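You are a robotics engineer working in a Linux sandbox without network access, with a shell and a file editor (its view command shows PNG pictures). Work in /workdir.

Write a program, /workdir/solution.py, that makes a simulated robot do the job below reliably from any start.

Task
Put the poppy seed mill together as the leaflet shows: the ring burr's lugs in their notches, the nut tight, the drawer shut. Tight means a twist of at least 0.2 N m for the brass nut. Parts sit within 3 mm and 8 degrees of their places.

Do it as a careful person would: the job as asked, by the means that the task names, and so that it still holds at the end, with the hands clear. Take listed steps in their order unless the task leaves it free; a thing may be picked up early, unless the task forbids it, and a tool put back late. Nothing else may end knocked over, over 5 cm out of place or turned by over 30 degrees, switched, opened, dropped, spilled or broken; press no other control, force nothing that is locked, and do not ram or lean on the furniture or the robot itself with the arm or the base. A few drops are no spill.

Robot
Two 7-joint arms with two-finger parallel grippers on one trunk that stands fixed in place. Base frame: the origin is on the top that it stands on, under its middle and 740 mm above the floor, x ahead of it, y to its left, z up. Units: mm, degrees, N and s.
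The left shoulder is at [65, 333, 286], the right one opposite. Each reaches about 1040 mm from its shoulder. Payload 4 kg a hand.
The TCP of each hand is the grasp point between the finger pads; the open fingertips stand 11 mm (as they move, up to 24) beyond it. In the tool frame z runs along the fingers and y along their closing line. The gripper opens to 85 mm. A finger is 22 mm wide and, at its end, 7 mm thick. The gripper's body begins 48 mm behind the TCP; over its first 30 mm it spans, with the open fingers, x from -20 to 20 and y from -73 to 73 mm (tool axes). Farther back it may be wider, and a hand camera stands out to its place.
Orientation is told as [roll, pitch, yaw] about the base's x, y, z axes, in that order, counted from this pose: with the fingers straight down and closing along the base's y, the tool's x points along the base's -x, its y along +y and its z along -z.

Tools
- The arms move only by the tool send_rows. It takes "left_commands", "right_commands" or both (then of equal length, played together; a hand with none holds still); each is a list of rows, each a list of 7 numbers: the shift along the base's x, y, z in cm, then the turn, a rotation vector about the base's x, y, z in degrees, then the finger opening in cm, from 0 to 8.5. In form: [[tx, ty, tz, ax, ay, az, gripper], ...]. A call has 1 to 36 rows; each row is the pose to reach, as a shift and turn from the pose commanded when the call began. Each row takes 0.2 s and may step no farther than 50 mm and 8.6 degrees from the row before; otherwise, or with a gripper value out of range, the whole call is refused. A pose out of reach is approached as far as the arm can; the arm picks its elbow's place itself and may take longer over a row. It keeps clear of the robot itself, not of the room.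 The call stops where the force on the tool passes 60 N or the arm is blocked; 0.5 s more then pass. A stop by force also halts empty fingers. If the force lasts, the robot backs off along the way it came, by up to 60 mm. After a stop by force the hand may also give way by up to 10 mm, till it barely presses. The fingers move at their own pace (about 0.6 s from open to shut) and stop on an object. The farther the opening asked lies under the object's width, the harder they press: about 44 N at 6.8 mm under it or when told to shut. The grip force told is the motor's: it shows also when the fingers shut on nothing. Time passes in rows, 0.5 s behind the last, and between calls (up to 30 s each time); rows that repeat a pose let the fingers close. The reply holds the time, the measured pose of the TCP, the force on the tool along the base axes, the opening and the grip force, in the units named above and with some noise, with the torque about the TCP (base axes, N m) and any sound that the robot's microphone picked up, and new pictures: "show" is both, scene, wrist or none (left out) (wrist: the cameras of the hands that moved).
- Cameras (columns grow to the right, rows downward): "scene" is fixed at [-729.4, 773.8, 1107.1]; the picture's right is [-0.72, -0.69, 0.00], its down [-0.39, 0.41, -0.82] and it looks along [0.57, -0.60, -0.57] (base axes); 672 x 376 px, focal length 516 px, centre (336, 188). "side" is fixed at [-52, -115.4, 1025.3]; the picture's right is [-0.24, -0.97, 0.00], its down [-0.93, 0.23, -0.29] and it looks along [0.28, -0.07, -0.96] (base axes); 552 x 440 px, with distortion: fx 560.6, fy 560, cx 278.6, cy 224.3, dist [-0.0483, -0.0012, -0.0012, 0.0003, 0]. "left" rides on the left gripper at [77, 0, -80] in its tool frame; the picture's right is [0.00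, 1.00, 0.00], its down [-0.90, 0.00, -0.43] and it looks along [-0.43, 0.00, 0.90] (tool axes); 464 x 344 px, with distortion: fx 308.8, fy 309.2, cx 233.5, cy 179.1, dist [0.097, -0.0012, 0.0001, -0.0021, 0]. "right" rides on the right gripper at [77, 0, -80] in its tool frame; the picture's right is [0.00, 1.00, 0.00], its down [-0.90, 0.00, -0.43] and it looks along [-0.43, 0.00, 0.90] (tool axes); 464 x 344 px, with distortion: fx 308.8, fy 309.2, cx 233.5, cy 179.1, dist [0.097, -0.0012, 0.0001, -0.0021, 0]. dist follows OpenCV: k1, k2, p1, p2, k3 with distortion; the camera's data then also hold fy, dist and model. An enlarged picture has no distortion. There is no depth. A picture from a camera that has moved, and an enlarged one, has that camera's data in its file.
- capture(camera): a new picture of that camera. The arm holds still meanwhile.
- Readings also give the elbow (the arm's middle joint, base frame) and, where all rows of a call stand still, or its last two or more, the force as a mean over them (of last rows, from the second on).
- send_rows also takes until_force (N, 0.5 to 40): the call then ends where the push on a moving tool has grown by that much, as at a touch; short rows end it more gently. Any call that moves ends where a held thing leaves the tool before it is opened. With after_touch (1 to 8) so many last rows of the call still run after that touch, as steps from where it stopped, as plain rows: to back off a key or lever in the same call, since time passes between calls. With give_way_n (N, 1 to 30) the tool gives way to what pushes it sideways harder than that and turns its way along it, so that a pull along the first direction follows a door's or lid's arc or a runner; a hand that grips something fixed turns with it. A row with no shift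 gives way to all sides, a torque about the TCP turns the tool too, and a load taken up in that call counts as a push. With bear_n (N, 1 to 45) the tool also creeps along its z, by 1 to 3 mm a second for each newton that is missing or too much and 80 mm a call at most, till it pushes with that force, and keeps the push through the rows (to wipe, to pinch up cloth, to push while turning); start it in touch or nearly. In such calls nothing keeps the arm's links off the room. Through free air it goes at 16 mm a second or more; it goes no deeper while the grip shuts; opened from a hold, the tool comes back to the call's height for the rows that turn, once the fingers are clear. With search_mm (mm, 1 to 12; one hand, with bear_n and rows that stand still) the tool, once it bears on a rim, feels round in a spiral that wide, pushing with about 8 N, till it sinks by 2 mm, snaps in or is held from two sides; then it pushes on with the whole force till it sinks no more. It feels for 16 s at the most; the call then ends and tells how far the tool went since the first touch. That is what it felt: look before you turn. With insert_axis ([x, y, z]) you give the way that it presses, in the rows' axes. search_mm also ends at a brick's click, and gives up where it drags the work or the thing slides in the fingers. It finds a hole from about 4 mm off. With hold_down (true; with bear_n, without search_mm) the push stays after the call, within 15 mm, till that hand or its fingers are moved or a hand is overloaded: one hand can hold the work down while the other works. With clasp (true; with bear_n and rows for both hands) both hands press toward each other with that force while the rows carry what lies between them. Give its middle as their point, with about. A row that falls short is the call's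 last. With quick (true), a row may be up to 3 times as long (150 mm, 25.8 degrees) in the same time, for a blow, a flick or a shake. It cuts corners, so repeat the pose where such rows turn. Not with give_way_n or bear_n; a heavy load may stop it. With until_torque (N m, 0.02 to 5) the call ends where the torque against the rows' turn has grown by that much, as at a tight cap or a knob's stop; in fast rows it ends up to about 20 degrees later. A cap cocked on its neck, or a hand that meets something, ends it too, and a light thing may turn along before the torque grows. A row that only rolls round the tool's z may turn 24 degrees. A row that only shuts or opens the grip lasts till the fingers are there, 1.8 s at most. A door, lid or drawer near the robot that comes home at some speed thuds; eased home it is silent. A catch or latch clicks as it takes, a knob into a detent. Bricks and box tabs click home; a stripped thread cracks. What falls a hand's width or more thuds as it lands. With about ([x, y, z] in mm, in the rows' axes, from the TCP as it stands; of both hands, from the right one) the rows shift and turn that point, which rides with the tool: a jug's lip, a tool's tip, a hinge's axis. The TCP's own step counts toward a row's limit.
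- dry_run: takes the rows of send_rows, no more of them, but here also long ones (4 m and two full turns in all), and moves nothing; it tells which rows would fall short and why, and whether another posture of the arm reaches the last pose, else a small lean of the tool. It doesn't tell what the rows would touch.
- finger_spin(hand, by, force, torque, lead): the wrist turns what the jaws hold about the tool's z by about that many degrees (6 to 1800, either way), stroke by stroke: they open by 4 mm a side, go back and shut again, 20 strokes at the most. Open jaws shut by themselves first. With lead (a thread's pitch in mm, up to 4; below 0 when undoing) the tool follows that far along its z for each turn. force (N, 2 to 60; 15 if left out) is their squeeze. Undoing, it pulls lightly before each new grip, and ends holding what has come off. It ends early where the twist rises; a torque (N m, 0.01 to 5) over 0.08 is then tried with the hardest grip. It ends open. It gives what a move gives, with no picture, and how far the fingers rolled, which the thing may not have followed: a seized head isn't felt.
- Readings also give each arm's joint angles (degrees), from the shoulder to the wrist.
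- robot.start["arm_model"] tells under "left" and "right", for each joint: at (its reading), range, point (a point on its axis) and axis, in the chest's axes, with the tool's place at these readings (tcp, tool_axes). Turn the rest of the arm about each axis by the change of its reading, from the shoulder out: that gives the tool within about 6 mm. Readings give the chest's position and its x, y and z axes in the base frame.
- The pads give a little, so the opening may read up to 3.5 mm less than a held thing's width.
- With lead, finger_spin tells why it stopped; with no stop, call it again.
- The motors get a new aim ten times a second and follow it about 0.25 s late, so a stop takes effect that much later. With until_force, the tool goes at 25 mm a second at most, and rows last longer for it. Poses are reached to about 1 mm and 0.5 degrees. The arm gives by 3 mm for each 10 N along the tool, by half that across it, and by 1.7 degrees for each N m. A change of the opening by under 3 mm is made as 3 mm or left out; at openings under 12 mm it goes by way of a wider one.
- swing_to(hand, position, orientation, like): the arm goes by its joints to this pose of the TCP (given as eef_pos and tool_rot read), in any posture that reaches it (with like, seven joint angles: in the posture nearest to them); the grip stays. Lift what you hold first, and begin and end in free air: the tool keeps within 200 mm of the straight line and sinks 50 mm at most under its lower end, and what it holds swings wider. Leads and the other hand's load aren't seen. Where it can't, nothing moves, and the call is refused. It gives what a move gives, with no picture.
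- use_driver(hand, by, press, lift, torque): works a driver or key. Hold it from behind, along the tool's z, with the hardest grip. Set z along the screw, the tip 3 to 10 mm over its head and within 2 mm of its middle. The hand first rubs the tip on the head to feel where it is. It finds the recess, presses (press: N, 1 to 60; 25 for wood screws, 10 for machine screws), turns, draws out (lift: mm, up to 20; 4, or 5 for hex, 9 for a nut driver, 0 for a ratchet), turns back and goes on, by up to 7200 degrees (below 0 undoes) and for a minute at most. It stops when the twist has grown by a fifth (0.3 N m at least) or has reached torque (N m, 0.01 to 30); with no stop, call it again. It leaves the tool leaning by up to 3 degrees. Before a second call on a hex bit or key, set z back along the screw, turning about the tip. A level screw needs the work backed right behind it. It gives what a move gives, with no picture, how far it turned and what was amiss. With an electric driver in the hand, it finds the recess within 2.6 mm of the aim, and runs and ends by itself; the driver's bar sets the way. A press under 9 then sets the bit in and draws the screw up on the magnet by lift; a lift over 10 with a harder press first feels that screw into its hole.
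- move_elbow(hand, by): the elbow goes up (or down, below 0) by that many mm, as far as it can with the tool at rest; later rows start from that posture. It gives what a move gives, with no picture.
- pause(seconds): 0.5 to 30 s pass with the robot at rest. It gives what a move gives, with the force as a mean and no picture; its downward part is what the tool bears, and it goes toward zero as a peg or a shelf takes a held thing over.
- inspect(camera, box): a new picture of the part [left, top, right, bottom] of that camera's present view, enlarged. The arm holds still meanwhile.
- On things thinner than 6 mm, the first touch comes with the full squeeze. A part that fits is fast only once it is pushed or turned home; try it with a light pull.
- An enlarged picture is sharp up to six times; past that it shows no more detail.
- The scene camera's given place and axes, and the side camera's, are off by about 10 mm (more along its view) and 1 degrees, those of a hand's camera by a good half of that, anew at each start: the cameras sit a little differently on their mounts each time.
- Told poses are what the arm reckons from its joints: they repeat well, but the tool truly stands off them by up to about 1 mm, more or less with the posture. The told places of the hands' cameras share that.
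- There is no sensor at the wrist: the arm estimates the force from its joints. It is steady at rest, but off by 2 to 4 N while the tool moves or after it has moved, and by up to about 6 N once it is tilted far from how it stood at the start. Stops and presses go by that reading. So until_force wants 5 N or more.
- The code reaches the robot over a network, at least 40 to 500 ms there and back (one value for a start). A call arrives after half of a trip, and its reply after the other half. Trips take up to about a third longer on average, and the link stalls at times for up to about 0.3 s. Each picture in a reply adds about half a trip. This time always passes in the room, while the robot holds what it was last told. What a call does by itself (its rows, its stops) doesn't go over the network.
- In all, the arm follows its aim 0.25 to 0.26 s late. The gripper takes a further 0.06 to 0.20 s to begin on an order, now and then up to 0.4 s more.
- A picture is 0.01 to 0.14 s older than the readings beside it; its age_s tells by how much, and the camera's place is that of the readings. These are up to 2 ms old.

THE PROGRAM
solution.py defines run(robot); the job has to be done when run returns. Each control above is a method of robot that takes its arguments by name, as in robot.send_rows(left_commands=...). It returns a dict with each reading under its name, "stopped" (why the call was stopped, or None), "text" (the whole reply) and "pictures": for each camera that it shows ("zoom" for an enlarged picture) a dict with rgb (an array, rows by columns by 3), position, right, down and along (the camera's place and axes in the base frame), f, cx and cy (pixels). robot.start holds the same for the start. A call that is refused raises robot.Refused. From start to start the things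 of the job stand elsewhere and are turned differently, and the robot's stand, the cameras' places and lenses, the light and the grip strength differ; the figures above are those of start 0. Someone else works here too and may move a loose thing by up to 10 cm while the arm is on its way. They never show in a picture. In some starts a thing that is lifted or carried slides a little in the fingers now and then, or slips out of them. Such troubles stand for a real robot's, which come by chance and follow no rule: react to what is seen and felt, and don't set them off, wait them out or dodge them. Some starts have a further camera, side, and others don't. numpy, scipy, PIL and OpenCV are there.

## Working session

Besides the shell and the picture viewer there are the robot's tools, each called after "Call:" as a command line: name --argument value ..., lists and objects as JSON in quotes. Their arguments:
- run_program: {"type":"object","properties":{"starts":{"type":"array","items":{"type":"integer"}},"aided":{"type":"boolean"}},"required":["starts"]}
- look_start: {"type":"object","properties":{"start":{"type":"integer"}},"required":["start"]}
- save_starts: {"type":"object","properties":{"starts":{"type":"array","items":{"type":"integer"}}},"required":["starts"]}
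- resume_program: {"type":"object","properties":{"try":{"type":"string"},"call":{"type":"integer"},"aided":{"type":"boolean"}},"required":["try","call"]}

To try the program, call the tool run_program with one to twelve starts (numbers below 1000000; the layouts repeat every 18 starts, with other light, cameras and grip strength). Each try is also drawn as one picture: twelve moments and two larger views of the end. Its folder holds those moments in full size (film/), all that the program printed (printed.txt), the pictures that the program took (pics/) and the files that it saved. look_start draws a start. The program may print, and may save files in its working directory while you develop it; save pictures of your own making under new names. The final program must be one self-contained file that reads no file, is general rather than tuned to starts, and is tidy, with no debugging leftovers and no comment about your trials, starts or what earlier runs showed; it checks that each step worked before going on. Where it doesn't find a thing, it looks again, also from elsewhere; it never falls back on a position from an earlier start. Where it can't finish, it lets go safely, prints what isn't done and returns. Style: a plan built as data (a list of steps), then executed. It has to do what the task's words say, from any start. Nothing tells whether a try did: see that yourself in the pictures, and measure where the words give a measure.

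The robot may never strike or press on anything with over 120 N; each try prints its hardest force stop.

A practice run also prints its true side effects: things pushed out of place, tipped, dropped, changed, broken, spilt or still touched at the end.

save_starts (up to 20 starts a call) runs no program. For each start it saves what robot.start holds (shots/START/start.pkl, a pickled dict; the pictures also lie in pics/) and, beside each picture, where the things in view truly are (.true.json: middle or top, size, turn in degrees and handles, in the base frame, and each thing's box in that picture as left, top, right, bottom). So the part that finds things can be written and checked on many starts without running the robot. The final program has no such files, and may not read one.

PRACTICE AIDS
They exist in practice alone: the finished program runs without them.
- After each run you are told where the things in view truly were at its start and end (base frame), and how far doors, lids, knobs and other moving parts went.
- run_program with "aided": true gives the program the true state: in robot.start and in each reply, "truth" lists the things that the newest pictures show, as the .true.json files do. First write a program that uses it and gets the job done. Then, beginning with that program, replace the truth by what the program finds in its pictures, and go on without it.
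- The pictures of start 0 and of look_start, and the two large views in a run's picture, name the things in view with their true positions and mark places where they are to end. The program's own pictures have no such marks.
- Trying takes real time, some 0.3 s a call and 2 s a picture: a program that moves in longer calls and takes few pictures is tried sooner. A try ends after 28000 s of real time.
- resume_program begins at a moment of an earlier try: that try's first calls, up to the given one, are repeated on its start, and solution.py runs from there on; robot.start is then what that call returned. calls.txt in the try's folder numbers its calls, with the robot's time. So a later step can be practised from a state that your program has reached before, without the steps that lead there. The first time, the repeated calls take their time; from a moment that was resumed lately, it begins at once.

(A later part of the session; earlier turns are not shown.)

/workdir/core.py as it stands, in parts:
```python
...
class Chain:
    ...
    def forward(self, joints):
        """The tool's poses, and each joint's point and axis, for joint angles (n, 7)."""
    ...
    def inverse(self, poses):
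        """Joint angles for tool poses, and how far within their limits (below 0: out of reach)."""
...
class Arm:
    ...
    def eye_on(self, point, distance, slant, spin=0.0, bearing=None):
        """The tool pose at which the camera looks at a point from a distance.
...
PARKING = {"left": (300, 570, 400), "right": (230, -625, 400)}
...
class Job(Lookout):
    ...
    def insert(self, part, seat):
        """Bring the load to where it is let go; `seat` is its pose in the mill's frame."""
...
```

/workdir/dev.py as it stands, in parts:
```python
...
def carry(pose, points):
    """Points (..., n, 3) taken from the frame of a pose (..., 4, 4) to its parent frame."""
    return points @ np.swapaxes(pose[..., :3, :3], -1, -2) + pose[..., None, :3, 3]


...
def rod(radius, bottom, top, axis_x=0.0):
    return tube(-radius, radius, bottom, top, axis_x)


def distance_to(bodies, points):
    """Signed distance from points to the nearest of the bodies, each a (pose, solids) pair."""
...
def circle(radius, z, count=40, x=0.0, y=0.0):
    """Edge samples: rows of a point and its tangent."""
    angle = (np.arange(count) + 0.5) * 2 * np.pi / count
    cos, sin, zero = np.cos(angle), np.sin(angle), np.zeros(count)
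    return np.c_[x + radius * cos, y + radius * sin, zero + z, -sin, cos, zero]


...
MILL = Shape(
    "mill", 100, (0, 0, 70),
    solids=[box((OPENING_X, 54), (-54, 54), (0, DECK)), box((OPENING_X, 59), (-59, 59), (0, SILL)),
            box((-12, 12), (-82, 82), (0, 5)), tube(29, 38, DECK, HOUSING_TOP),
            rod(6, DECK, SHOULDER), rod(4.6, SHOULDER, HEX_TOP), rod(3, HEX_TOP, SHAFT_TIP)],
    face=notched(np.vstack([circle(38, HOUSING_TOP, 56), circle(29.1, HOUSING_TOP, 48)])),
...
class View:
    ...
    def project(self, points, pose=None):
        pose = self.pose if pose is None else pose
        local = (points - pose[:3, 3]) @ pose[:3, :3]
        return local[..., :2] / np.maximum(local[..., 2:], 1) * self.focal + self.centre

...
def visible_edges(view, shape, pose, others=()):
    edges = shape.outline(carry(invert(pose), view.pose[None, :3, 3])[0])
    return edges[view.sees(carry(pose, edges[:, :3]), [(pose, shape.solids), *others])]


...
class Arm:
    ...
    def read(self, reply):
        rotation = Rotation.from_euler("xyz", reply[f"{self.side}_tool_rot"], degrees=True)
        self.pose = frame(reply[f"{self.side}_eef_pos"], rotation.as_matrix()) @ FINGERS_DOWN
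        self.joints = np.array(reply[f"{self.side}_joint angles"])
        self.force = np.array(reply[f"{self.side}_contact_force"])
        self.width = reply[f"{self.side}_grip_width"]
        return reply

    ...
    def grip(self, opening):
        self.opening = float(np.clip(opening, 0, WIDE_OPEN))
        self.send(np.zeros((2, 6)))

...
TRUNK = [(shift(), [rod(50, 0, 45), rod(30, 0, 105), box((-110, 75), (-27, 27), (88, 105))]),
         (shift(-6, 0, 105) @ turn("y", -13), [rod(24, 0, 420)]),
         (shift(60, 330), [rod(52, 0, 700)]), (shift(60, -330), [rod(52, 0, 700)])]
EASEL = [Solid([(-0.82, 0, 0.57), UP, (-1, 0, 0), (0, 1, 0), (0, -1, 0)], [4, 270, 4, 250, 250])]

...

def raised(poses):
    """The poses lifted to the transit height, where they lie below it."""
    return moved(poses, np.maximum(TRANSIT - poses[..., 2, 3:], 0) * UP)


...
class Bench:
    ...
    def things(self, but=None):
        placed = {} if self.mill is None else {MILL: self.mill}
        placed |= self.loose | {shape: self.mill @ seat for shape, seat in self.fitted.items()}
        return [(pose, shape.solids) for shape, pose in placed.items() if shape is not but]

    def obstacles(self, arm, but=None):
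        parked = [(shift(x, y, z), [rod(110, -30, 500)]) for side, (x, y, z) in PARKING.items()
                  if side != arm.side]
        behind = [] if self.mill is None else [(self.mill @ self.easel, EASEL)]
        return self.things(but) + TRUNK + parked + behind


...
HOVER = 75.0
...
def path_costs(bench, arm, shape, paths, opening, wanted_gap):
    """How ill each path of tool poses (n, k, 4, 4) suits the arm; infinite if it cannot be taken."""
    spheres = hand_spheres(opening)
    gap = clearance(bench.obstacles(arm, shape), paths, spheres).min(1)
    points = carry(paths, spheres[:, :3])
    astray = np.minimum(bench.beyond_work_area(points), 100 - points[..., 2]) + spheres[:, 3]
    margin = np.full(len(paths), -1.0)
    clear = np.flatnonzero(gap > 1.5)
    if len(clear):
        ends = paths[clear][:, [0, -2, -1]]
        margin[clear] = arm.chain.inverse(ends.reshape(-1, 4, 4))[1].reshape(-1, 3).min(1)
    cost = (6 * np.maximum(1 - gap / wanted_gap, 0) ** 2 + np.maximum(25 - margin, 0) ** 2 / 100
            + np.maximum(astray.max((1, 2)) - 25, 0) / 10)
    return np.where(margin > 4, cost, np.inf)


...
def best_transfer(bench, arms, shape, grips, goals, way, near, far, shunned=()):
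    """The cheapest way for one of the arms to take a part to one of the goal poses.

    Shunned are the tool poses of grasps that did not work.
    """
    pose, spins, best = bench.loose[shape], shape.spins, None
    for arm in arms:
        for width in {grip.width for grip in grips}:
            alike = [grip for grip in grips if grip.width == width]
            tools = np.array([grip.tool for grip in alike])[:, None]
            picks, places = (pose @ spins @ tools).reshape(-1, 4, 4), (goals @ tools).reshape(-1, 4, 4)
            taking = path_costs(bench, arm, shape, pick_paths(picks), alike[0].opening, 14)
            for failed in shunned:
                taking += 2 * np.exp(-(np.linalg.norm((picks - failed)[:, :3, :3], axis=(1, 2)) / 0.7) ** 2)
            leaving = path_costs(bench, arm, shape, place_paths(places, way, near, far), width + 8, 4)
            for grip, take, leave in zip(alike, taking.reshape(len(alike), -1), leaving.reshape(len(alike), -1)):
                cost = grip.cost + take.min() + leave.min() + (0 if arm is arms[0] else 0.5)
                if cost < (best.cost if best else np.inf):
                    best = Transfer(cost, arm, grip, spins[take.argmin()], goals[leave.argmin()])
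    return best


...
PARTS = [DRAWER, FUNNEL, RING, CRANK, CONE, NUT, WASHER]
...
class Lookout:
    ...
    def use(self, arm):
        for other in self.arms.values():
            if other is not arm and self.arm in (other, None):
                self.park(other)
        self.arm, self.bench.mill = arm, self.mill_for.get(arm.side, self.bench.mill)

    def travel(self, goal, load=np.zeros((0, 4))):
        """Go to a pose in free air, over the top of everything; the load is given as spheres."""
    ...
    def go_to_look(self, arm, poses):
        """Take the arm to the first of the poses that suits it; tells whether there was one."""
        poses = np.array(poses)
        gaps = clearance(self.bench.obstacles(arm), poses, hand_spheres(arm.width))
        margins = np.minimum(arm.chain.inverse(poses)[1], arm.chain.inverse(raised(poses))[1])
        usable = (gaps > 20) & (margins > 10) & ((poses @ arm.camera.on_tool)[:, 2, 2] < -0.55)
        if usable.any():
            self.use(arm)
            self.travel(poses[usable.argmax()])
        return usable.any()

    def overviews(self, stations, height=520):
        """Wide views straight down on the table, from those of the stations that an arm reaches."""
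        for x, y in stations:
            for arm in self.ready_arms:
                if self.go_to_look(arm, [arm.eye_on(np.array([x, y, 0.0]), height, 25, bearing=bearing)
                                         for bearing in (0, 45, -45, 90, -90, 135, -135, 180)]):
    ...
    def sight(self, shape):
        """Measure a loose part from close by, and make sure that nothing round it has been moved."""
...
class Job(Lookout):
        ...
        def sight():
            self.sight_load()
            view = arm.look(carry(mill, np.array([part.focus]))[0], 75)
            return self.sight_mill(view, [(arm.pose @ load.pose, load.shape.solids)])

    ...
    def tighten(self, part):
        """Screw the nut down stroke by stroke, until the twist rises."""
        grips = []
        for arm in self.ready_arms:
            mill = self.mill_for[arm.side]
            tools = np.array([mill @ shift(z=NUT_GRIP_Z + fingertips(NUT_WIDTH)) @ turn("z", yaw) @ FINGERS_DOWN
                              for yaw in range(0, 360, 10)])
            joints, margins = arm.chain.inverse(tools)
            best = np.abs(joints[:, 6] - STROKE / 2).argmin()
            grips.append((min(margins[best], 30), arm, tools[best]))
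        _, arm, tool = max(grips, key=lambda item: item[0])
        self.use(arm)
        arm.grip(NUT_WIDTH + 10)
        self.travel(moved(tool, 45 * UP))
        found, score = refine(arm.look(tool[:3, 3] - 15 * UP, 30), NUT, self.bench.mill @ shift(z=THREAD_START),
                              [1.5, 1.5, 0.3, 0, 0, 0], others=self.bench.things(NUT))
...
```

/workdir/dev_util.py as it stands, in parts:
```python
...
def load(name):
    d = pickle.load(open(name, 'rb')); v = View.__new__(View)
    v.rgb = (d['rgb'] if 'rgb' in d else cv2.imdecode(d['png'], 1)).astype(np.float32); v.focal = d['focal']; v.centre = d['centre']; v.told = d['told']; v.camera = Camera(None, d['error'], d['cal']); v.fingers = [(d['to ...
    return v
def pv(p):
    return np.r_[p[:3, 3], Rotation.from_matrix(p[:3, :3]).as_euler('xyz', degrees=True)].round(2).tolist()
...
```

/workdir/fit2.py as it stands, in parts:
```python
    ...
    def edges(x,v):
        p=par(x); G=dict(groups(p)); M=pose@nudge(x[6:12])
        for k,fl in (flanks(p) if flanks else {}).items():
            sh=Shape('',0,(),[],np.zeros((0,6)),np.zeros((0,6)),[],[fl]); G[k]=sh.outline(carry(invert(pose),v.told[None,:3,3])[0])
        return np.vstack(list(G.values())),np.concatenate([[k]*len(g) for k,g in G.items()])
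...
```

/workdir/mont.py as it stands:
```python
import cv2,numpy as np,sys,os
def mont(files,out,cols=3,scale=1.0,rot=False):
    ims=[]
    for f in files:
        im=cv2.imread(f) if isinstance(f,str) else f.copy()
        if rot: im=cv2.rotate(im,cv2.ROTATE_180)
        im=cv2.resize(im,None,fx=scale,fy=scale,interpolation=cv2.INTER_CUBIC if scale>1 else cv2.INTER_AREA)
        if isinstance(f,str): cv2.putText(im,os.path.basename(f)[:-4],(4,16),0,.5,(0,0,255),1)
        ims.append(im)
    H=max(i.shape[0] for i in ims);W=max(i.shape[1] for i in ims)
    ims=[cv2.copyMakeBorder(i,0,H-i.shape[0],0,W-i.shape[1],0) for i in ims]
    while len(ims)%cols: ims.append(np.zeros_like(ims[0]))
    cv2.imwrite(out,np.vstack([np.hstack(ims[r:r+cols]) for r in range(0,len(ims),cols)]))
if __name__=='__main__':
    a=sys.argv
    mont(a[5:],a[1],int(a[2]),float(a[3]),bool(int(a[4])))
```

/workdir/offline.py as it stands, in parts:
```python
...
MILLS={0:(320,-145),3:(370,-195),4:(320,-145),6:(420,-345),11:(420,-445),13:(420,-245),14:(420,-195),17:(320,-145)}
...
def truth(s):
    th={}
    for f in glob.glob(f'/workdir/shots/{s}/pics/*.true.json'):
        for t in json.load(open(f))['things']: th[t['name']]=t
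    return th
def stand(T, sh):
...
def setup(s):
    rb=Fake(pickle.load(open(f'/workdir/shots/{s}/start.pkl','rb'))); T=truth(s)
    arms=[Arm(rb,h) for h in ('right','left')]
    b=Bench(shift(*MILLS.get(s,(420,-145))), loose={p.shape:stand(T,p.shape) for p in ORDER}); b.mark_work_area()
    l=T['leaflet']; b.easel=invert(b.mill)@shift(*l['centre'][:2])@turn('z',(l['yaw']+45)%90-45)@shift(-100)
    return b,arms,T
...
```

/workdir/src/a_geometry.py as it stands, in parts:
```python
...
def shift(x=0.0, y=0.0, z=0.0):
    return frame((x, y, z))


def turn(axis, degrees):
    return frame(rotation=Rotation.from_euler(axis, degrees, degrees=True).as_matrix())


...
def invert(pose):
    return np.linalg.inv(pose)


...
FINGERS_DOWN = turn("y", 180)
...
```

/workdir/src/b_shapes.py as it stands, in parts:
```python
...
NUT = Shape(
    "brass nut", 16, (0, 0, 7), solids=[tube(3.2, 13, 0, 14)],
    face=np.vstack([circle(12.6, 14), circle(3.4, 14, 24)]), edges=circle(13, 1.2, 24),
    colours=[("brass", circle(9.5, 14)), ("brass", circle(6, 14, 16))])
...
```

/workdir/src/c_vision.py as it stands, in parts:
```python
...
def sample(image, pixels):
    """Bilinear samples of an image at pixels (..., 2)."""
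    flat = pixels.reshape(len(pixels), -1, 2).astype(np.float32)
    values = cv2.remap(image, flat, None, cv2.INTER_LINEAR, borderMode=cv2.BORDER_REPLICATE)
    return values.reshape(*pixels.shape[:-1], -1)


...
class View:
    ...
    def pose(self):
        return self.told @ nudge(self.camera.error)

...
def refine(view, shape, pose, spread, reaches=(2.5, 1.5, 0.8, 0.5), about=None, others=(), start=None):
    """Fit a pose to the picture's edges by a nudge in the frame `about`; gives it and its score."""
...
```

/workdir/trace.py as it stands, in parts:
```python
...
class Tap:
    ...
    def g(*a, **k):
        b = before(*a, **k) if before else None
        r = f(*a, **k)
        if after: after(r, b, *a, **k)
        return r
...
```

```bash
cd /workdir && cat runs/023_start7/log.txt | cut -c1-200; sed -n 40,56p runs/023_start7/calls.txt | cut -c1-300
```

```text
== #0 t0 find the mill cpu 0
  detect 000_l mill ([419.0, -140.6, -4.8, -0.1], np.float64(0.85))
== #6 t23 calibrate the hand cameras cpu 4
  detect 001_r mill ([420.5, -148.7, -5.9, 0.2], np.float64(0.69))
  detect 002_r mill ([425.9, -145.8, -4.6, 0.5], np.float64(0.79))
  detect 003_r mill ([422.6, -139.4, -3.4, 0.4], np.float64(0.78))
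  detect 004_r mill ([416.7, -139.6, -6.4, 0.9], np.float64(0.74))
  detect 005_r mill ([415.9, -145.3, -7.1, 0.3], np.float64(0.76))
calibrate 5 [418.61, -144.58, 0.0, 0.0, 0.0, -0.19] [ 2.34  5.03 -3.   -0.34  0.06  0.71] 0.238
  detect 006_l mill ([422.9, -150.5, -1.9, -0.1], np.float64(0.8))
  detect 007_l mill ([425.6, -145.3, -3.0, -0.2], np.float64(0.82))
  detect 008_l mill ([421.2, -140.1, -5.1, 0.1], np.float64(0.89))
  detect 009_l mill ([415.8, -142.9, -5.6, -0.0], np.float64(0.75))
  detect 010_l mill ([416.1, -150.0, -3.9, 0.0], np.float64(0.78))
calibrate 5 [419.5, -144.44, 0.0, 0.0, 0.0, 0.25] [ 4.11 -3.25 -5.57 -0.31  0.02 -0.27] 0.195
== #41 t128 find the parts cpu 31
  detect 011_l seed drawer ([225.5, -11.3, 0.0, -132.5], np.float64(0.89))
  detect 011_l brass funnel ([391.2, 66.4, -0.0, 0.0], np.float64(0.99))
  detect 011_l ring burr ([401.2, -305.6, 0.0, 130.9], np.float64(0.86))
  detect 011_l crank ([239.8, -250.0, 0.0, -108.2], np.float64(0.94))
  detect 011_l cone burr ([311.7, -215.1, 0.0, 0.0], np.float64(0.97))
  detect 011_l brass nut None
  detect 011_l thrust washer ([223.3, -206.0, 0.0, 0.0], np.float64(0.95))
!! #47 t136 find the parts: it found no way there; nothing moved
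  detect 012_l seed drawer ([225.5, -11.3, 0.0, -132.5], np.float64(0.89))
  detect 012_l brass funnel ([391.2, 66.3, -0.0, 0.0], np.float64(0.99))
  detect 012_l ring burr ([400.6, -305.4, -0.0, 130.6], np.float64(0.84))
  detect 012_l crank ([239.9, -250.0, 0.0, -108.2], np.float64(0.94))
  detect 012_l cone burr ([311.7, -215.0, 0.0, 0.0], np.float64(0.97))
  detect 012_l brass nut None
  detect 012_l thrust washer ([223.4, -205.9, 0.0, 0.0], np.float64(0.95))
!! #54 t149 find the parts: it found no way there; nothing moved
!! #56 t163 Not done: find the parts; make sure the crank can be got at later; make sure the nut can be got at later; put the thrust washer on the shaft; put the cone burr on the shaft; set the ring b
end #58 t170 cpu 52
40 128.2 s send_rows
41 128.3 s inspect
42 132.2 s send_rows
43 136.2 s swing_to
44 136.2 s inspect
45 136.3 s inspect
46 136.4 s inspect
47 136.5 s inspect
48 147.2 s send_rows
49 148.2 s send_rows
50 149.1 s swing_to
51 149.1 s inspect
52 149.2 s inspect
53 149.3 s inspect
54 149.4 s inspect
55 161.7 s send_rows
56 162.7 s send_rows
```

```bash
cd /workdir && cat > /tmp/a.py <<'EOF'
import sys; sys.path.insert(0,'/workdir')
from offline import *
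b,(R,L),T=setup(7)
def links(arm,pose):
    q,m=arm.chain.inverse(pose[None]); t,p,a=arm.chain.forward(q); return q[0],m,np.vstack([p[0],t[0,:3,3]])
q,m,pr=links(R,shift(*PARKING['right'])@turn('z',180)@FINGERS_DOWN); print(q,m); print(pr)
q,m,pl=links(L,shift(*PARKING['left'])@turn('z',180)@FINGERS_DOWN); print(q,m); print(pl)
def dense(p): return np.vstack([np.linspace(a,b,20) for a,b in zip(p,p[1:])])
for y in (-35,-255):
  q,m,pl=links(L,L.eye_on(np.array([310,y,0.]),520,25,bearing=0)); print(q,m); print(pl)
  print('min dist',np.linalg.norm(dense(pl)[:,None]-dense(pr)[None],axis=2).min())
EOF
python3 /tmp/a.py
```

```text
[-60.27   3.58   0.    85.73  -0.01  90.69  60.27] [26.31]
[[  59.8  -329.9   157.5 ]
 [  55.14 -332.53  285.8 ]
 [  56.09 -347.16  495.81]
 [  68.19 -355.4   705.83]
 [ 177.04 -533.22  708.24]
 [ 229.72 -625.06  709.5 ]
 [ 229.96 -625.    542.1 ]
 [ 230.   -625.    400.  ]]
[-45.2    3.44   0.    85.91   0.    90.66  45.2 ] [26.34]
[[ 59.8  330.1  157.5 ]
 [ 55.99 333.87 285.8 ]
 [ 60.3  347.28 495.86]
 [ 73.75 351.74 705.87]
 [225.11 495.08 708.23]
 [299.85 570.13 709.5 ]
 [300.01 570.03 542.  ]
 [300.   570.   400.  ]]
[ 76.32   8.44   0.    82.65  24.43  83.27 -78.02] [33.73]
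[[ 59.8  330.1  157.5 ]
 [ 65.01 331.37 285.8 ]
 [ 78.5  302.94 493.97]
 [ 79.6  271.39 702.08]
 [122.66  67.44 698.07]
 [147.55 -35.5  696.03]
 [218.18 -35.58 544.15]
 [278.18 -35.6  415.44]]
min dist 329.29699329089885
[ 81.37  45.37   0.    23.26  25.73 105.74 -73.04] [11.26]
[[  59.8   330.1   157.5 ]
 [  65.1   330.91  285.8 ]
 [  93.89  183.87  433.71]
 [ 110.05   34.88  581.51]
 [ 132.89 -157.93  657.43]
 [ 147.55 -255.48  696.02]
 [ 218.18 -255.58  544.15]
 [ 278.18 -255.6   415.44]]
min dist 127.65985472002866
```

View /workdir/runs/023_start7/film.png

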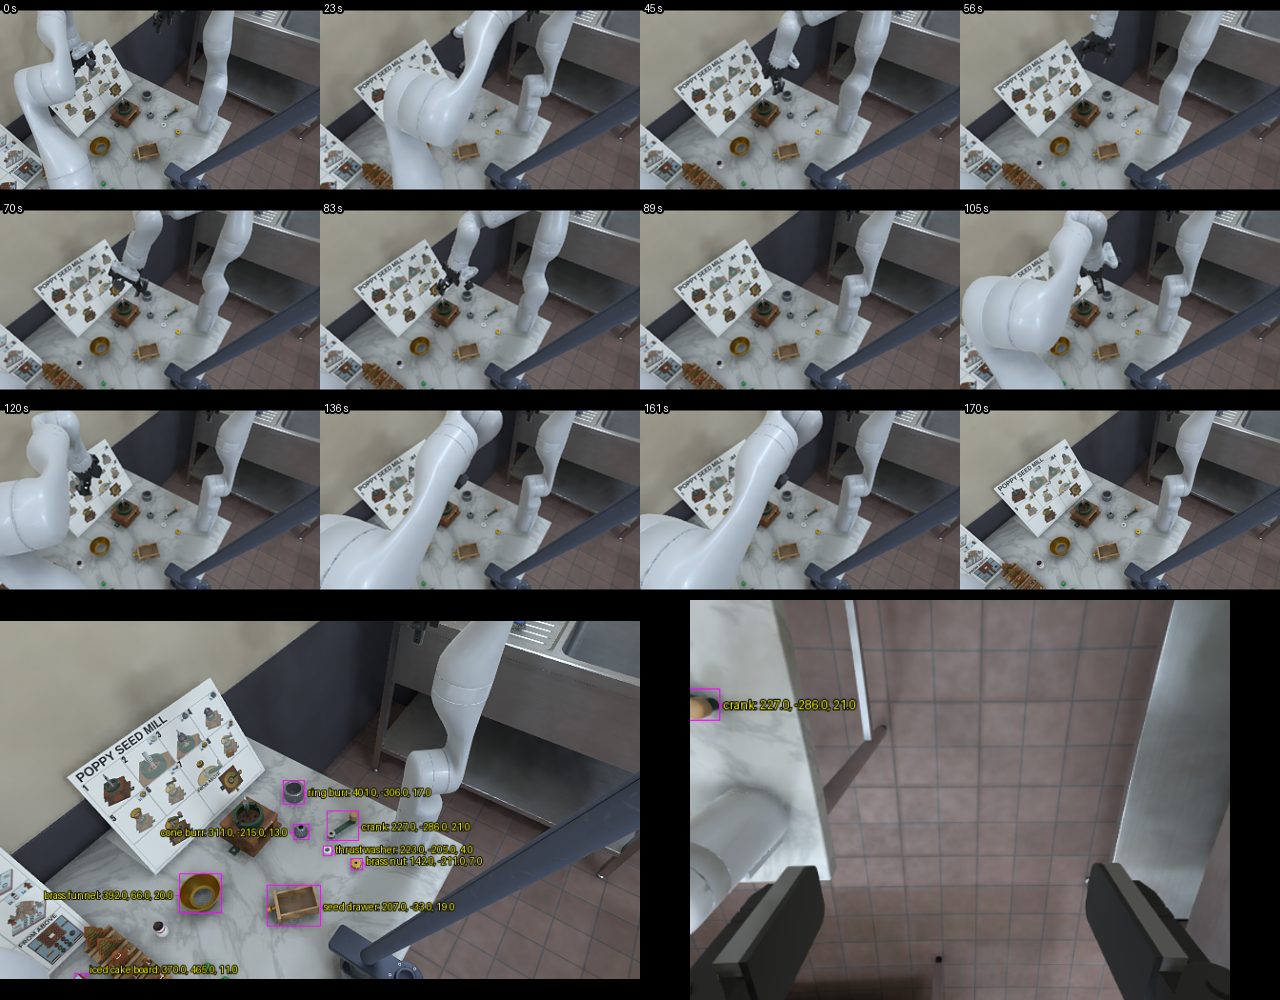

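```bash
cd /workdir && cat > sub.py <<'EOF'
def sub(path, old, new, n=1):
    path='/workdir/'+(path if '/' in path or path.endswith('.py') and not path[1]=='_' else 'src/'+path)
    s=open(path).read(); assert s.count(old)==n, (path, old, s.count(old)); open(path,'w').write(s.replace(old,new))
EOF
python3 - <<'EOF'
from sub import sub
sub('e_world.py','''         (shift(-6, 0, 105) @ turn("y", -13), [rod(24, 0, 420)]),
         (shift(60, 330), [rod(52, 0, 700)]), (shift(60, -330), [rod(52, 0, 700)])]
''','''         (shift(-6, 0, 105) @ turn("y", -13), [rod(24, 0, 700)])]
UPPER_ARMS = {"left": (shift(60, 330), [rod(52, 0, 760)]), "right": (shift(60, -330), [rod(52, 0, 760)])}
''')
sub('e_world.py','''def raised(poses):''','''def postures(arm, poses):
    """Joint angles for tool poses, and the play left to the joints' ends and to the robot's body."""
    joints, margin = arm.chain.inverse(poses)
    links = arm.chain.forward(joints)[1][:, 2:]
    links = np.hstack([links, (links[:, 1:] + links[:, :-1]) / 2])
    body = TRUNK + [upper_arm for side, upper_arm in UPPER_ARMS.items() if side != arm.side]
    return joints, np.minimum(margin, (distance_to(body, links).min(1) - 90) / 2)


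def raised(poses):''')
sub('e_world.py','return self.things(but) + TRUNK + parked + behind','return [*self.things(but), *TRUNK, *UPPER_ARMS.values(), *parked, *behind]')
sub('f_planner.py','arm.chain.inverse(ends.reshape(-1, 4, 4))','postures(arm, ends.reshape(-1, 4, 4))')
sub('g_job.py','''        margins = np.minimum(arm.chain.inverse(poses)[1], arm.chain.inverse(raised(poses))[1])
        usable = (gaps > 20) & (margins > 10) & ((poses @ arm.camera.on_tool)[:, 2, 2] < -0.55)
        if usable.any():
            self.use(arm)
            self.travel(poses[usable.argmax()])
        return usable.any()
''','''        margins = np.minimum(postures(arm, poses)[1], postures(arm, raised(poses))[1])
        for pose in poses[(gaps > 20) & (margins > 10) & ((poses @ arm.camera.on_tool)[:, 2, 2] < -0.55)]:
            with suppress(self.robot.Refused):
                self.use(arm)
                self.travel(pose)
                return True
        return False
''')
sub('h_work.py','joints, margins = arm.chain.inverse(tools)','joints, margins = postures(arm, tools)')
sub('h_work.py','''        self.use(arm)
        arm.grip(grip.opening)
        self.travel(self.bench.loose[shape] @ transfer.spin @ grip.tool @ shift(z=-HOVER))
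        if self.bench.loose[shape][2, 3] < 3:
            self.sight(shape)
        pose = self.bench.loose[shape] @ transfer.spin
        tool = pose @ grip.tool
        self.failed_grasps.append(tool)
''','''        self.use(arm)
        arm.grip(grip.opening)
        self.failed_grasps.append(self.bench.loose[shape] @ transfer.spin @ grip.tool)
        self.travel(self.failed_grasps[-1] @ shift(z=-HOVER))
        if self.bench.loose[shape][2, 3] < 3:
            self.sight(shape)
        pose = self.bench.loose[shape] @ transfer.spin
        tool = pose @ grip.tool
''')
sub('f_planner.py','''                taking += 2 * np.exp(-(np.linalg.norm((picks - failed)[:, :3, :3], axis=(1, 2)) / 0.7) ** 2)''','''                apart = np.linalg.norm((picks - failed)[:, :3] / [0.7, 0.7, 0.7, 12], axis=(1, 2))
                taking += 2 * np.exp(-apart ** 2)''')
s=open('/workdir/offline.py').read()
s=s.replace("for t in json.load(open(f))['things']: th[t['name']]=t","for t in json.load(open(f))['things']:\n            if t['name']!='leaflet' or abs(t['centre'][1]-MILLS.get(s,(420,-145))[1])<200: th[t['name']]=t")
open('/workdir/offline.py','w').write(s)
EOF
cat > b.sh <<'EOF'
#!/bin/bash
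# build dev.py (offline) and a traced solution.py; optional args: run-folder step-index for resuming
cd /workdir; ./build.sh dev_util.py && cp solution.py dev.py && ./build.sh dev_util.py trace.py $EXTRA
if [ -n "$1" ]; then echo "RESUME = ('$1', $2)" >> solution.py; python3 -c "
import pickle,dev; print('resume call', pickle.load(open('runs/$1/state%02d.pkl'%$2,'rb'))['call'])"; fi
python3 -c "import solution"
EOF
chmod +x b.sh; ./b.sh
```

```text
(no output)
```

Call:
run_program --starts '[7]'

```text
start 7: the program ran to its end; ended at 1274 s after 881 calls; force stops 0; side effects: none; picture: runs/024_start7/film.png
truly, at the start (base frame, mm): thrust washer middle [223.0, -205.0, 4.0], turned -66.0 degrees; cone burr middle [311.0, -215.0, 13.0], turned -96.0 degrees; ring burr middle [401.0, -306.0, 17.0], turned -49.0 degrees; brass funnel middle [392.0, 66.0, 20.0], turned -69.0 degrees; crank middle [227.0, -286.0, 21.0], turned -109.0 degrees; seed drawer middle [207.0, -33.0, 19.0], turned 138.0 degrees; brass nut middle [142.0, -211.0, 7.0], turned -143.0 degrees; leaflet middle [625.0, -125.0, 133.0], turned -91.0 degrees; sugar snowman middle [410.0, 175.0, 24.0], turned -90.0 degrees; gingerbread tree middle [502.0, 265.0, 50.0], turned -90.0 degrees
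truly, at the end (base frame, mm): thrust washer middle [420.0, -145.0, 62.0], turned -147.0 degrees; cone burr middle [420.0, -145.0, 79.0], turned -98.0 degrees; ring burr middle [420.0, -144.0, 75.0], turned -92.0 degrees; brass funnel middle [419.0, -145.0, 102.0], turned 110.0 degrees; crank middle [420.0, -184.0, 146.0], turned -90.0 degrees; seed drawer middle [207.0, -33.0, 19.0], turned 138.0 degrees; brass nut middle [404.0, -144.0, 106.0], turned 45.0 degrees; iced cake board middle [370.0, 465.0, 11.0], turned -90.0 degrees
#249 t518 put the nut on the thread: the brass nut is not on its seat
#338 t617 put the nut on the thread: the brass nut is not in sight
#428 t725 put the nut on the thread: the brass nut is not in sight
#518 t833 put the nut on the thread: the brass nut is not in sight
#608 t943 put the nut on the thread: the brass nut is not in sight
#698 t1051 put the nut on the thread: the brass nut is not in sight
#788 t1160 put the nut on the thread: the brass nut is not in sight
#878 t1269 put the nut on the thread: the brass nut is not in sight
#880 t1272 Not done: put the nut on the thread; screw the nut tight; slide the drawer in and shut it.
```

```bash
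cd /workdir && cat > lg.sh <<'EOF'
#!/bin/bash
# lg.sh run [from-pattern] [lines]
sed 's/np.float64//g; s/send_rows stopped in//; s/the force on the tool changed by as much as was asked/FORCE/; s/ hand)//' /workdir/runs/$1/log.txt | awk -v p="${2:-==}" 'f||$0~p{f=1;print}' | head -${3:-150} | cut -c1-170
EOF
chmod +x lg.sh; ./lg.sh 024_start7 "find the parts" 400 | awk '/#338/{exit}1' | grep -v "nut None"
```

```text
== #41 t127 find the parts cpu 29
  detect 011_l seed drawer ([227.8, -13.2, 0.0, -132.2], (0.76))
  detect 011_l brass funnel ([391.1, 65.9, -0.0, 0.0], (0.99))
  detect 011_l ring burr ([399.0, -305.5, -0.0, 130.1], (0.85))
  detect 011_l crank ([238.9, -249.5, 0.0, -108.4], (0.93))
  detect 011_l cone burr ([310.6, -214.8, 0.0, 0.0], (0.97))
  detect 011_l thrust washer ([222.6, -205.5, 0.0, 0.0], (0.94))
  detect 012_l brass nut ([141.8, -210.6, 0.0, 0.0], (0.96))
easel [103.0, -0.0, 0.0, 0.0, 0.0, 1.5]
== #52 t148 make sure the crank can be got at later cpu 41
== #52 t148 make sure the nut can be got at later cpu 41
== #52 t148 put the thrust washer on the shaft cpu 43
take #52 t148 thrust washer left cost 0.0 lean 0
  detect 013_l seed drawer None
  detect 013_l ring burr None
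  detect 013_l crank ([238.8, -249.6, 0.0, -108.7], (0.84))
  detect 013_l cone burr ([311.3, -214.6, 0.0, 0.0], (0.83))
  detect 013_l thrust washer ([222.4, -205.5, 0.0, 0.0], (0.92))
  detect 013_l brass nut ([141.2, -211.1, 0.0, 0.0], (0.92))
  detect 014_l thrust washer ([222.5, -205.5, 0.0, 0.0], (0.98))
  taken #64 t175 w 22.9 22.3 in hand [0.6, 0.7, 0.0, 0.0, 0.0, 0.0]
  slide 016_l thrust washer [0.2, -0.4, 0.1, -0.0, -0.8, 0.0] 0.79 w 22.9
  feel #68 t186 left [-0.4, 0.2, -0.2] part [0.5, -0.2, 164.2, -0.1, -0.4, 0.1] F [0.2, 1.8, 2.8]
  slide 017_l thrust washer [0.0, -0.4, -0.1, 0.0, -0.1, 0.0] 0.76 w 22.9
  mill 018_l [0.0, -0.2, 0.2, 0.0, 0.0, 0.0]
  feel #72 t190 left [1.0, -0.6, -0.2] part [-1.0, 0.5, 132.4, 0.1, 0.2, 0.0] F [0.5, -0.5, 1.2]
  slide 019_l thrust washer [0.1, 0.1, -0.0, -0.0, 0.2, -0.0] 0.82 w 22.9
  mill 020_l [0.3, -0.0, -0.0, 0.0, 0.0, -0.0]
  feel #78 t196 left [-0.4, -0.5, 0.1] part [0.7, 0.3, 86.9, -0.3, 0.2, 0.0] F [1.3, 0.1, 4.7]
  mill 021_l [0.6, -0.2, -0.1, 0.0, 0.0, -0.0]
  along 021_l thrust washer [0.5, -0.3, 57.6, -0.7, -0.8, -0.0] 0.42
== #84 t215 put the cone burr on the shaft cpu 54
take #84 t215 cone burr left cost 0.0 lean 0
  detect 022_l seed drawer None
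  detect 022_l ring burr None
  detect 022_l crank ([239.0, -249.6, 0.0, -108.5], (0.93))
  detect 022_l cone burr ([310.3, -214.5, -0.0, 0.0], (0.7))
  detect 023_l cone burr ([311.0, -214.6, -0.0, 0.0], (0.85))
  taken #96 t249 w 38.3 22.8 in hand [0.2, -0.2, -0.2, 0.1, -0.2, -0.1]
  slide 025_l cone burr [-0.1, 0.1, -0.2, 0.0, 0.3, -0.0] 0.85 w 38.3
  feel #100 t256 left [-0.5, -0.4, -0.0] part [0.4, 0.4, 164.0, -0.0, 0.3, -0.1] F [1.1, -0.3, 1.4]
  slide 026_l cone burr [0.1, 0.1, -0.2, 0.0, -0.1, -0.0] 0.85 w 38.3
  mill 027_l [0.3, -0.1, 0.2, 0.0, 0.0, -0.1]
  feel #106 t260 left [-0.1, 0.4, -0.3] part [0.5, -0.4, 132.5, 0.2, -0.3, -0.1] F [0.6, 0.0, 1.1]
  slide 028_l cone burr [0.2, -0.0, -0.1, -0.0, -0.1, 0.0] 0.88 w 38.3
  mill 029_l [0.1, -0.1, 0.3, 0.0, 0.0, 0.0]
  feel #112 t267 left [-0.2, 0.0, 0.0] part [0.2, -0.1, 88.2, -0.0, 0.1, -0.1] F [1.9, 0.3, 0.7]
  mill 030_l [0.6, -0.2, 0.0, 0.0, 0.0, -0.0]
  along 030_l cone burr [0.7, -0.2, 67.0, -0.4, -0.4, -0.0] 0.41
== #118 t286 set the ring burr's lugs in their notches cpu 65
take #118 t286 ring burr left cost 0.6 lean 12
  detect 031_l ring burr ([399.4, -305.6, 0.0, 131.4], (0.79))
  detect 031_l crank None
  detect 032_l ring burr ([399.3, -305.7, 0.0, 130.6], (0.86))
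  taken #131 t313 w 57.6 22.2 in hand [0.4, 1.1, 0.4, 0.0, 0.0, 0.8]
  slide 034_l ring burr [1.0, -0.0, -0.5, 0.1, -0.4, 0.2] 0.78 w 57.6
  feel #135 t321 left [0.4, -0.0, 0.9] part [-0.4, -0.2, 163.2, -0.0, 0.3, 89.8] F [1.0, -0.8, -0.7]
  slide 035_l ring burr [-0.0, -0.0, -0.4, 0.1, 0.2, 0.4] 0.84 w 57.6
  mill 036_l [0.2, -0.1, 0.0, 0.0, 0.0, -0.0]
  feel #141 t328 left [0.4, -0.5, -0.1] part [-0.1, 0.6, 84.1, -0.1, -0.2, 89.9] F [1.2, 0.3, -0.9]
  slide 037_l ring burr [0.0, -0.0, 0.1, 0.2, 0.4, 0.3] 0.88 w 57.6
  mill 038_l [0.0, -0.0, -0.1, 0.0, 0.0, 0.1]
  feel #147 t333 left [0.2, -0.2, 0.3] part [-0.5, 0.1, 63.6, 0.4, 0.0, 90.1] F [0.2, 0.4, -0.3]
  mill 039_l [0.0, -0.1, -0.0, 0.0, 0.0, -0.0]
  along 039_l ring burr [0.2, -0.3, 57.1, -0.2, 1.2, 103.5] 0.94
== #153 t347 set the funnel on the ring burr cpu 75
take #153 t347 brass funnel left cost 0.0 lean 29
  detect 040_l seed drawer None
  detect 040_l brass funnel ([392.0, 65.6, -0.0, 0.0], (0.91))
  detect 041_l brass funnel ([391.8, 65.7, -0.1, 0.0], (0.92))
  taken #164 t379 w 4.9 21.2 in hand [0.6, -0.3, -0.7, -0.0, 0.2, -0.0]
  slide 043_l brass funnel [-0.4, 0.8, 0.5, 0.2, 0.1, 0.2] 0.88 w 4.9
  feel #169 t392 left [0.6, 0.6, 0.6] part [-0.6, -0.6, 163.4, -0.1, 0.0, 44.9] F [0.1, -2.0, 0.4]
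  slide 044_l brass funnel [0.1, -0.2, 0.1, 0.1, -0.1, -0.0] 0.88 w 4.9
  mill 045_l [0.3, -0.0, -0.1, 0.0, 0.0, -0.1]
  feel #175 t398 left [0.2, 0.4, 0.1] part [-0.1, -0.2, 97.8, 0.2, 0.0, 44.8] F [0.0, -1.1, 2.7]
  slide 046_l brass funnel [0.1, 0.1, -0.2, 0.1, 0.1, -0.0] 0.9 w 4.9
  mill 047_l [0.2, -0.2, -0.0, 0.0, 0.0, -0.0]
  feel #181 t403 left [-0.6, 0.2, -2.9] part [0.6, -0.5, 82.0, -0.0, 0.2, 44.9] F [0.7, 0.0, 5.7]
  mill 048_l [0.1, -0.4, 0.0, 0.0, 0.0, 0.0]
  along 048_l brass funnel [0.6, -0.4, 82.0, 0.0, -0.2, 0.0] 0.96
== #187 t417 put the crank on the shaft's hexagon cpu 83
take #187 t417 crank left cost 0.0 lean 0
  detect 049_l seed drawer None
  detect 049_l crank ([239.5, -249.6, 0.0, -108.6], (0.95))
  detect 049_l brass nut ([141.0, -210.9, -0.0, 0.0], (0.96))
  detect 050_l crank ([239.3, -249.8, 0.0, -108.5], (0.95))
  taken #199 t437 w 22.3 22.9 in hand [0.4, -0.1, 0.4, 0.2, -0.1, 0.3]
  slide 052_l crank [0.3, -0.3, 0.3, 0.0, -0.2, 0.3] 0.91 w 22.3
  feel #203 t444 left [0.6, 0.0, 0.6] part [-0.6, -0.0, 163.4, -0.0, 0.0, -90.2] F [0.9, 1.0, 1.1]
  slide 053_l crank [-0.3, 0.0, -0.4, 0.0, 0.9, -0.0] 0.93 w 22.3
  mill 054_l [0.3, -0.2, -0.0, 0.0, 0.0, -0.0]
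  feel #207 t447 left [-0.6, 0.2, 0.4] part [0.9, -0.4, 142.6, 0.1, -0.0, -89.7] F [0.0, -0.3, 1.3]
  slide 055_l crank [-0.1, 0.4, 0.2, -0.0, -0.8, -0.1] 0.96 w 22.3
  mill 056_l [0.6, -0.2, 0.0, 0.0, 0.0, 0.0]
  feel #213 t452 left [0.1, 0.3, -2.9] part [0.6, -0.6, 127.9, 0.1, -0.0, -89.8] F [-0.3, -1.8, 6.3]
  mill 057_l [0.4, 0.2, 0.0, 0.0, 0.0, 0.0]
  along 057_l crank [0.2, 0.4, 130.2, 0.1, 1.0, -90.0] 0.46
== #218 t457 put the nut on the thread cpu 91
take #218 t457 brass nut left cost 1.5 lean 12
  detect 058_l seed drawer None
  detect 058_l brass nut ([140.8, -211.0, -0.0, 0.0], (0.96))
  detect 059_l brass nut ([141.2, -210.4, 0.0, 0.0], (0.94))
  taken #229 t477 w 26.8 22.9 in hand [0.8, 0.1, 0.3, 0.0, 0.3, 0.0]
  slide 061_l brass nut [0.4, -0.1, 0.8, 0.1, 1.2, -0.0] 0.81 w 26.8
  feel #233 t494 left [0.0, 1.0, -0.4] part [0.0, -1.0, 164.4, -0.1, -0.1, -0.2] F [2.2, 0.5, 1.9]
  slide 062_l brass nut [-1.9, -0.1, 3.0, 0.0, -1.8, -0.0] 0.79 w 26.8
  mill 063_l [-0.1, -0.1, -0.1, 0.0, 0.0, -0.0]
  feel #238 t497 left [-0.1, 0.1, -0.2] part [-0.1, -0.2, 158.0, -0.0, 0.1, 0.3] F [1.0, 0.3, 1.2]
  slide 064_l brass nut [-2.9, -0.3, 3.3, 0.0, -1.6, 0.0] 0.82 w 26.8
  mill 065_l [-0.0, -0.2, -0.0, 0.0, 0.0, -0.0]
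    #244  row 6 (left: FORCE
  feel #244 t502 left [0.8, 0.1, -4.6] part [-0.6, -0.4, 147.6, -0.2, -0.3, -0.3] F [1.4, 0.6, 1.0]
  mill 066_l [0.2, -0.5, 0.0, 0.0, 0.0, -0.0]
  along 066_l brass nut [0.3, -0.4, 140.5, -0.1, 0.0, -0.0] 0.03
!! #249 t518 put the nut on the thread: the brass nut is not on its seat
  mill 067_l [0.2, -0.3, 0.0, 0.0, 0.0, 0.0]
  along 067_l brass nut [0.4, -0.2, 140.4, 0.1, 0.3, 0.0] 0.03
  detect 068_l brass nut ([275.8, 221.8, 0.0, 0.0], (0.35))
  detect 070_l brass nut ([680.2, -148.7, 0.0, 0.0], (0.44))
  detect 072_l brass nut ([272.3, 227.4, -0.0, 0.0], (0.4))
  detect 074_l brass nut ([644.9, 40.8, 0.0, 0.0], (0.3))
  detect 080_r brass nut ([225.7, 227.2, -0.0, 0.0], (0.32))
```

```bash
cd /workdir && cat > fits.py <<'EOF'
"""fits.py run cols scale tag[:fn] ...  -> v/a.png with the recorded fits drawn"""
import sys; sys.path.insert(0,'/workdir')
from dev import *
from mont import mont
SH={s.name:s for s in PARTS+[MILL]}
def calls(run): return pickle.load(open(f'/workdir/runs/{run}/fits.pkl','rb'))
def vw(run,tag):
    import glob
    return load(glob.glob(f'/workdir/runs/{run}/v{tag[:3]}_*.pkl')[0])
def oth(c): return [(p,SH[n].solids) for p,n in c['others']]
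def draw(v,items,label=''):
    im=np.clip(v.rgb,0,255).astype(np.uint8)[:,:,::-1].copy(); k=2 if im.shape[1]<600 else 1
    im=cv2.resize(im,None,fx=k,fy=k,interpolation=cv2.INTER_CUBIC)
    for sh,pose,others in items:
        e=visible_edges(v,sh,pose,others)
        for u,w in v.project(carry(pose,e[:,:3])): cv2.circle(im,(int((u+.5)*k*16-8),int((w+.5)*k*16-8)),28,(0,0,255),-1,cv2.LINE_AA,4)
    cv2.putText(im,label,(5,30),0,1,(255,0,255),2); return im
if __name__=='__main__':
    ims=[]; run=sys.argv[1]
    for t in sys.argv[4:]:
        if ':' in t: run,t=t.split(':')
        C=calls(run); v=vw(run,t)
        ims.append(draw(v,[(SH[c['shape']],c['result'][0],oth(c)) for c in C if c['view'][:3]==t and c['result']],t))
    mont(ims,'v/a.png',int(sys.argv[2]),float(sys.argv[3]))
EOF
python3 fits.py 024_start7 4 0.5 060 061 062 064 021 030 039 057; python3 -c "
from fits import *
print(vw('024_start7','060').rgb.shape)"
```

```text
(348, 464, 3)
```

View /workdir/v/a.png

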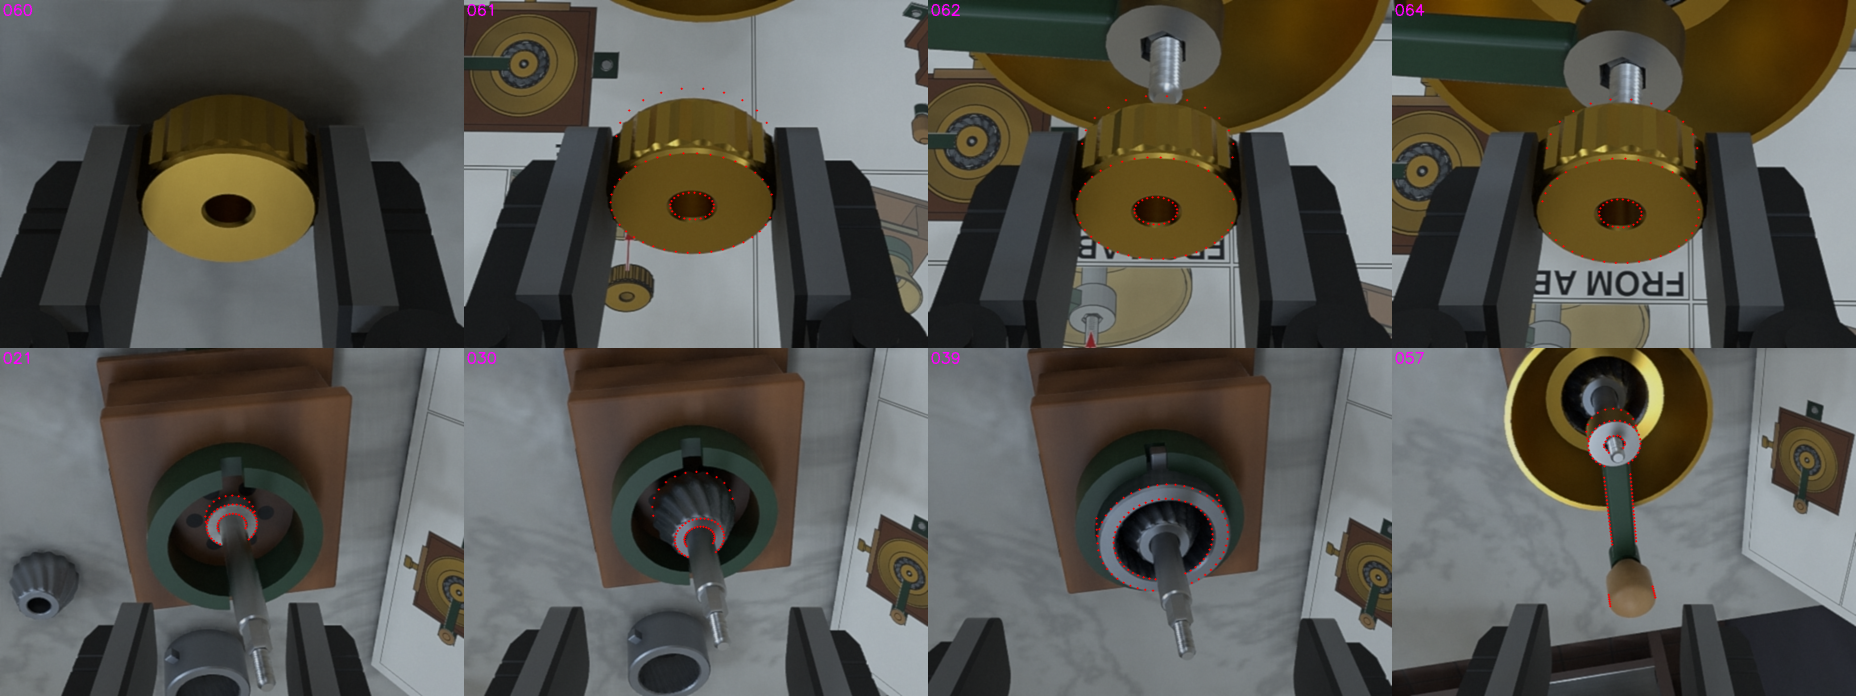

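```bash
cd /workdir && cat > /tmp/a.py <<'EOF'
import sys; sys.path.insert(0,'/workdir')
from fits import *
run='024_start7'; C=calls(run)
p=[c for c in C if c['view'][:3]=='059'][0]['result'][0]
ims=[]
for t in ('059','060'):
    v=vw(run,t); face=replace(NUT,edges=NUT.edges[:0]); q,s=refine(v,face,p,[2,2,0,0,0,0]); print(pv(q),s)
    eye=carry(invert(q),v.pose[None,:3,3])[0]; az=np.arctan2(eye[1],eye[0])
    # profile along the near side and lateral
    for nm,a in (('near',az),('far',az+np.pi)):
        rs=np.arange(0,24,.1); pts=np.stack([np.c_[rs*np.cos(a+d),rs*np.sin(a+d),0*rs+14] for d in np.linspace(-.15,.15,9)])
        pr=sample(v.tones,v.project(carry(q,pts))).mean(0); g=np.linalg.norm(pr[2:]-pr[:-2],axis=1)
        k=[i for i in range(1,len(g)-1) if g[i]>g[i-1] and g[i]>=g[i+1] and g[i]>.03]
        print(t,nm,'eye',np.hypot(*eye[:2]).round(1),eye[2].round(1),[(round(rs[i+1],1),round(float(g[i]),2)) for i in k])
    ims.append(draw(v,[(NUT,q,[])],t))
mont(ims,'v/a.png',2,1)
EOF
python3 /tmp/a.py | sed 's/np.float64//g'
```

```text
[141.25, -210.43, 0.0, 0.0, 0.0, 0.0] 0.9717108735576977
059 near eye 115.5 165.5 [((3.3), 0.54), ((4.1), 0.06), ((12.0), 0.25), ((12.7), 0.04), ((13.2), 0.07), ((14.2), 0.05), ((19.2), 0.19), ((21.6), 0.03), ((22.1), 0.04), ((23.2), 0.04)]
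059 far eye 115.5 165.5 [((0.7), 0.03), ((1.2), 0.03), ((2.6), 0.06), ((3.2), 0.32), ((4.2), 0.23), ((12.7), 0.18)]
[140.9, -210.8, 0.0, 0.0, 0.0, 0.0] 0.9706854327776375
060 near eye 100.1 90.7 [((3.7), 0.66), ((11.9), 0.03), ((12.5), 0.41), ((13.0), 0.07), ((13.5), 0.13), ((14.1), 0.05), ((15.2), 0.04), ((23.4), 0.26)]
060 far eye 100.1 90.7 [((2.5), 0.33), ((3.1), 0.11), ((3.7), 0.35), ((12.1), 0.19)]
```

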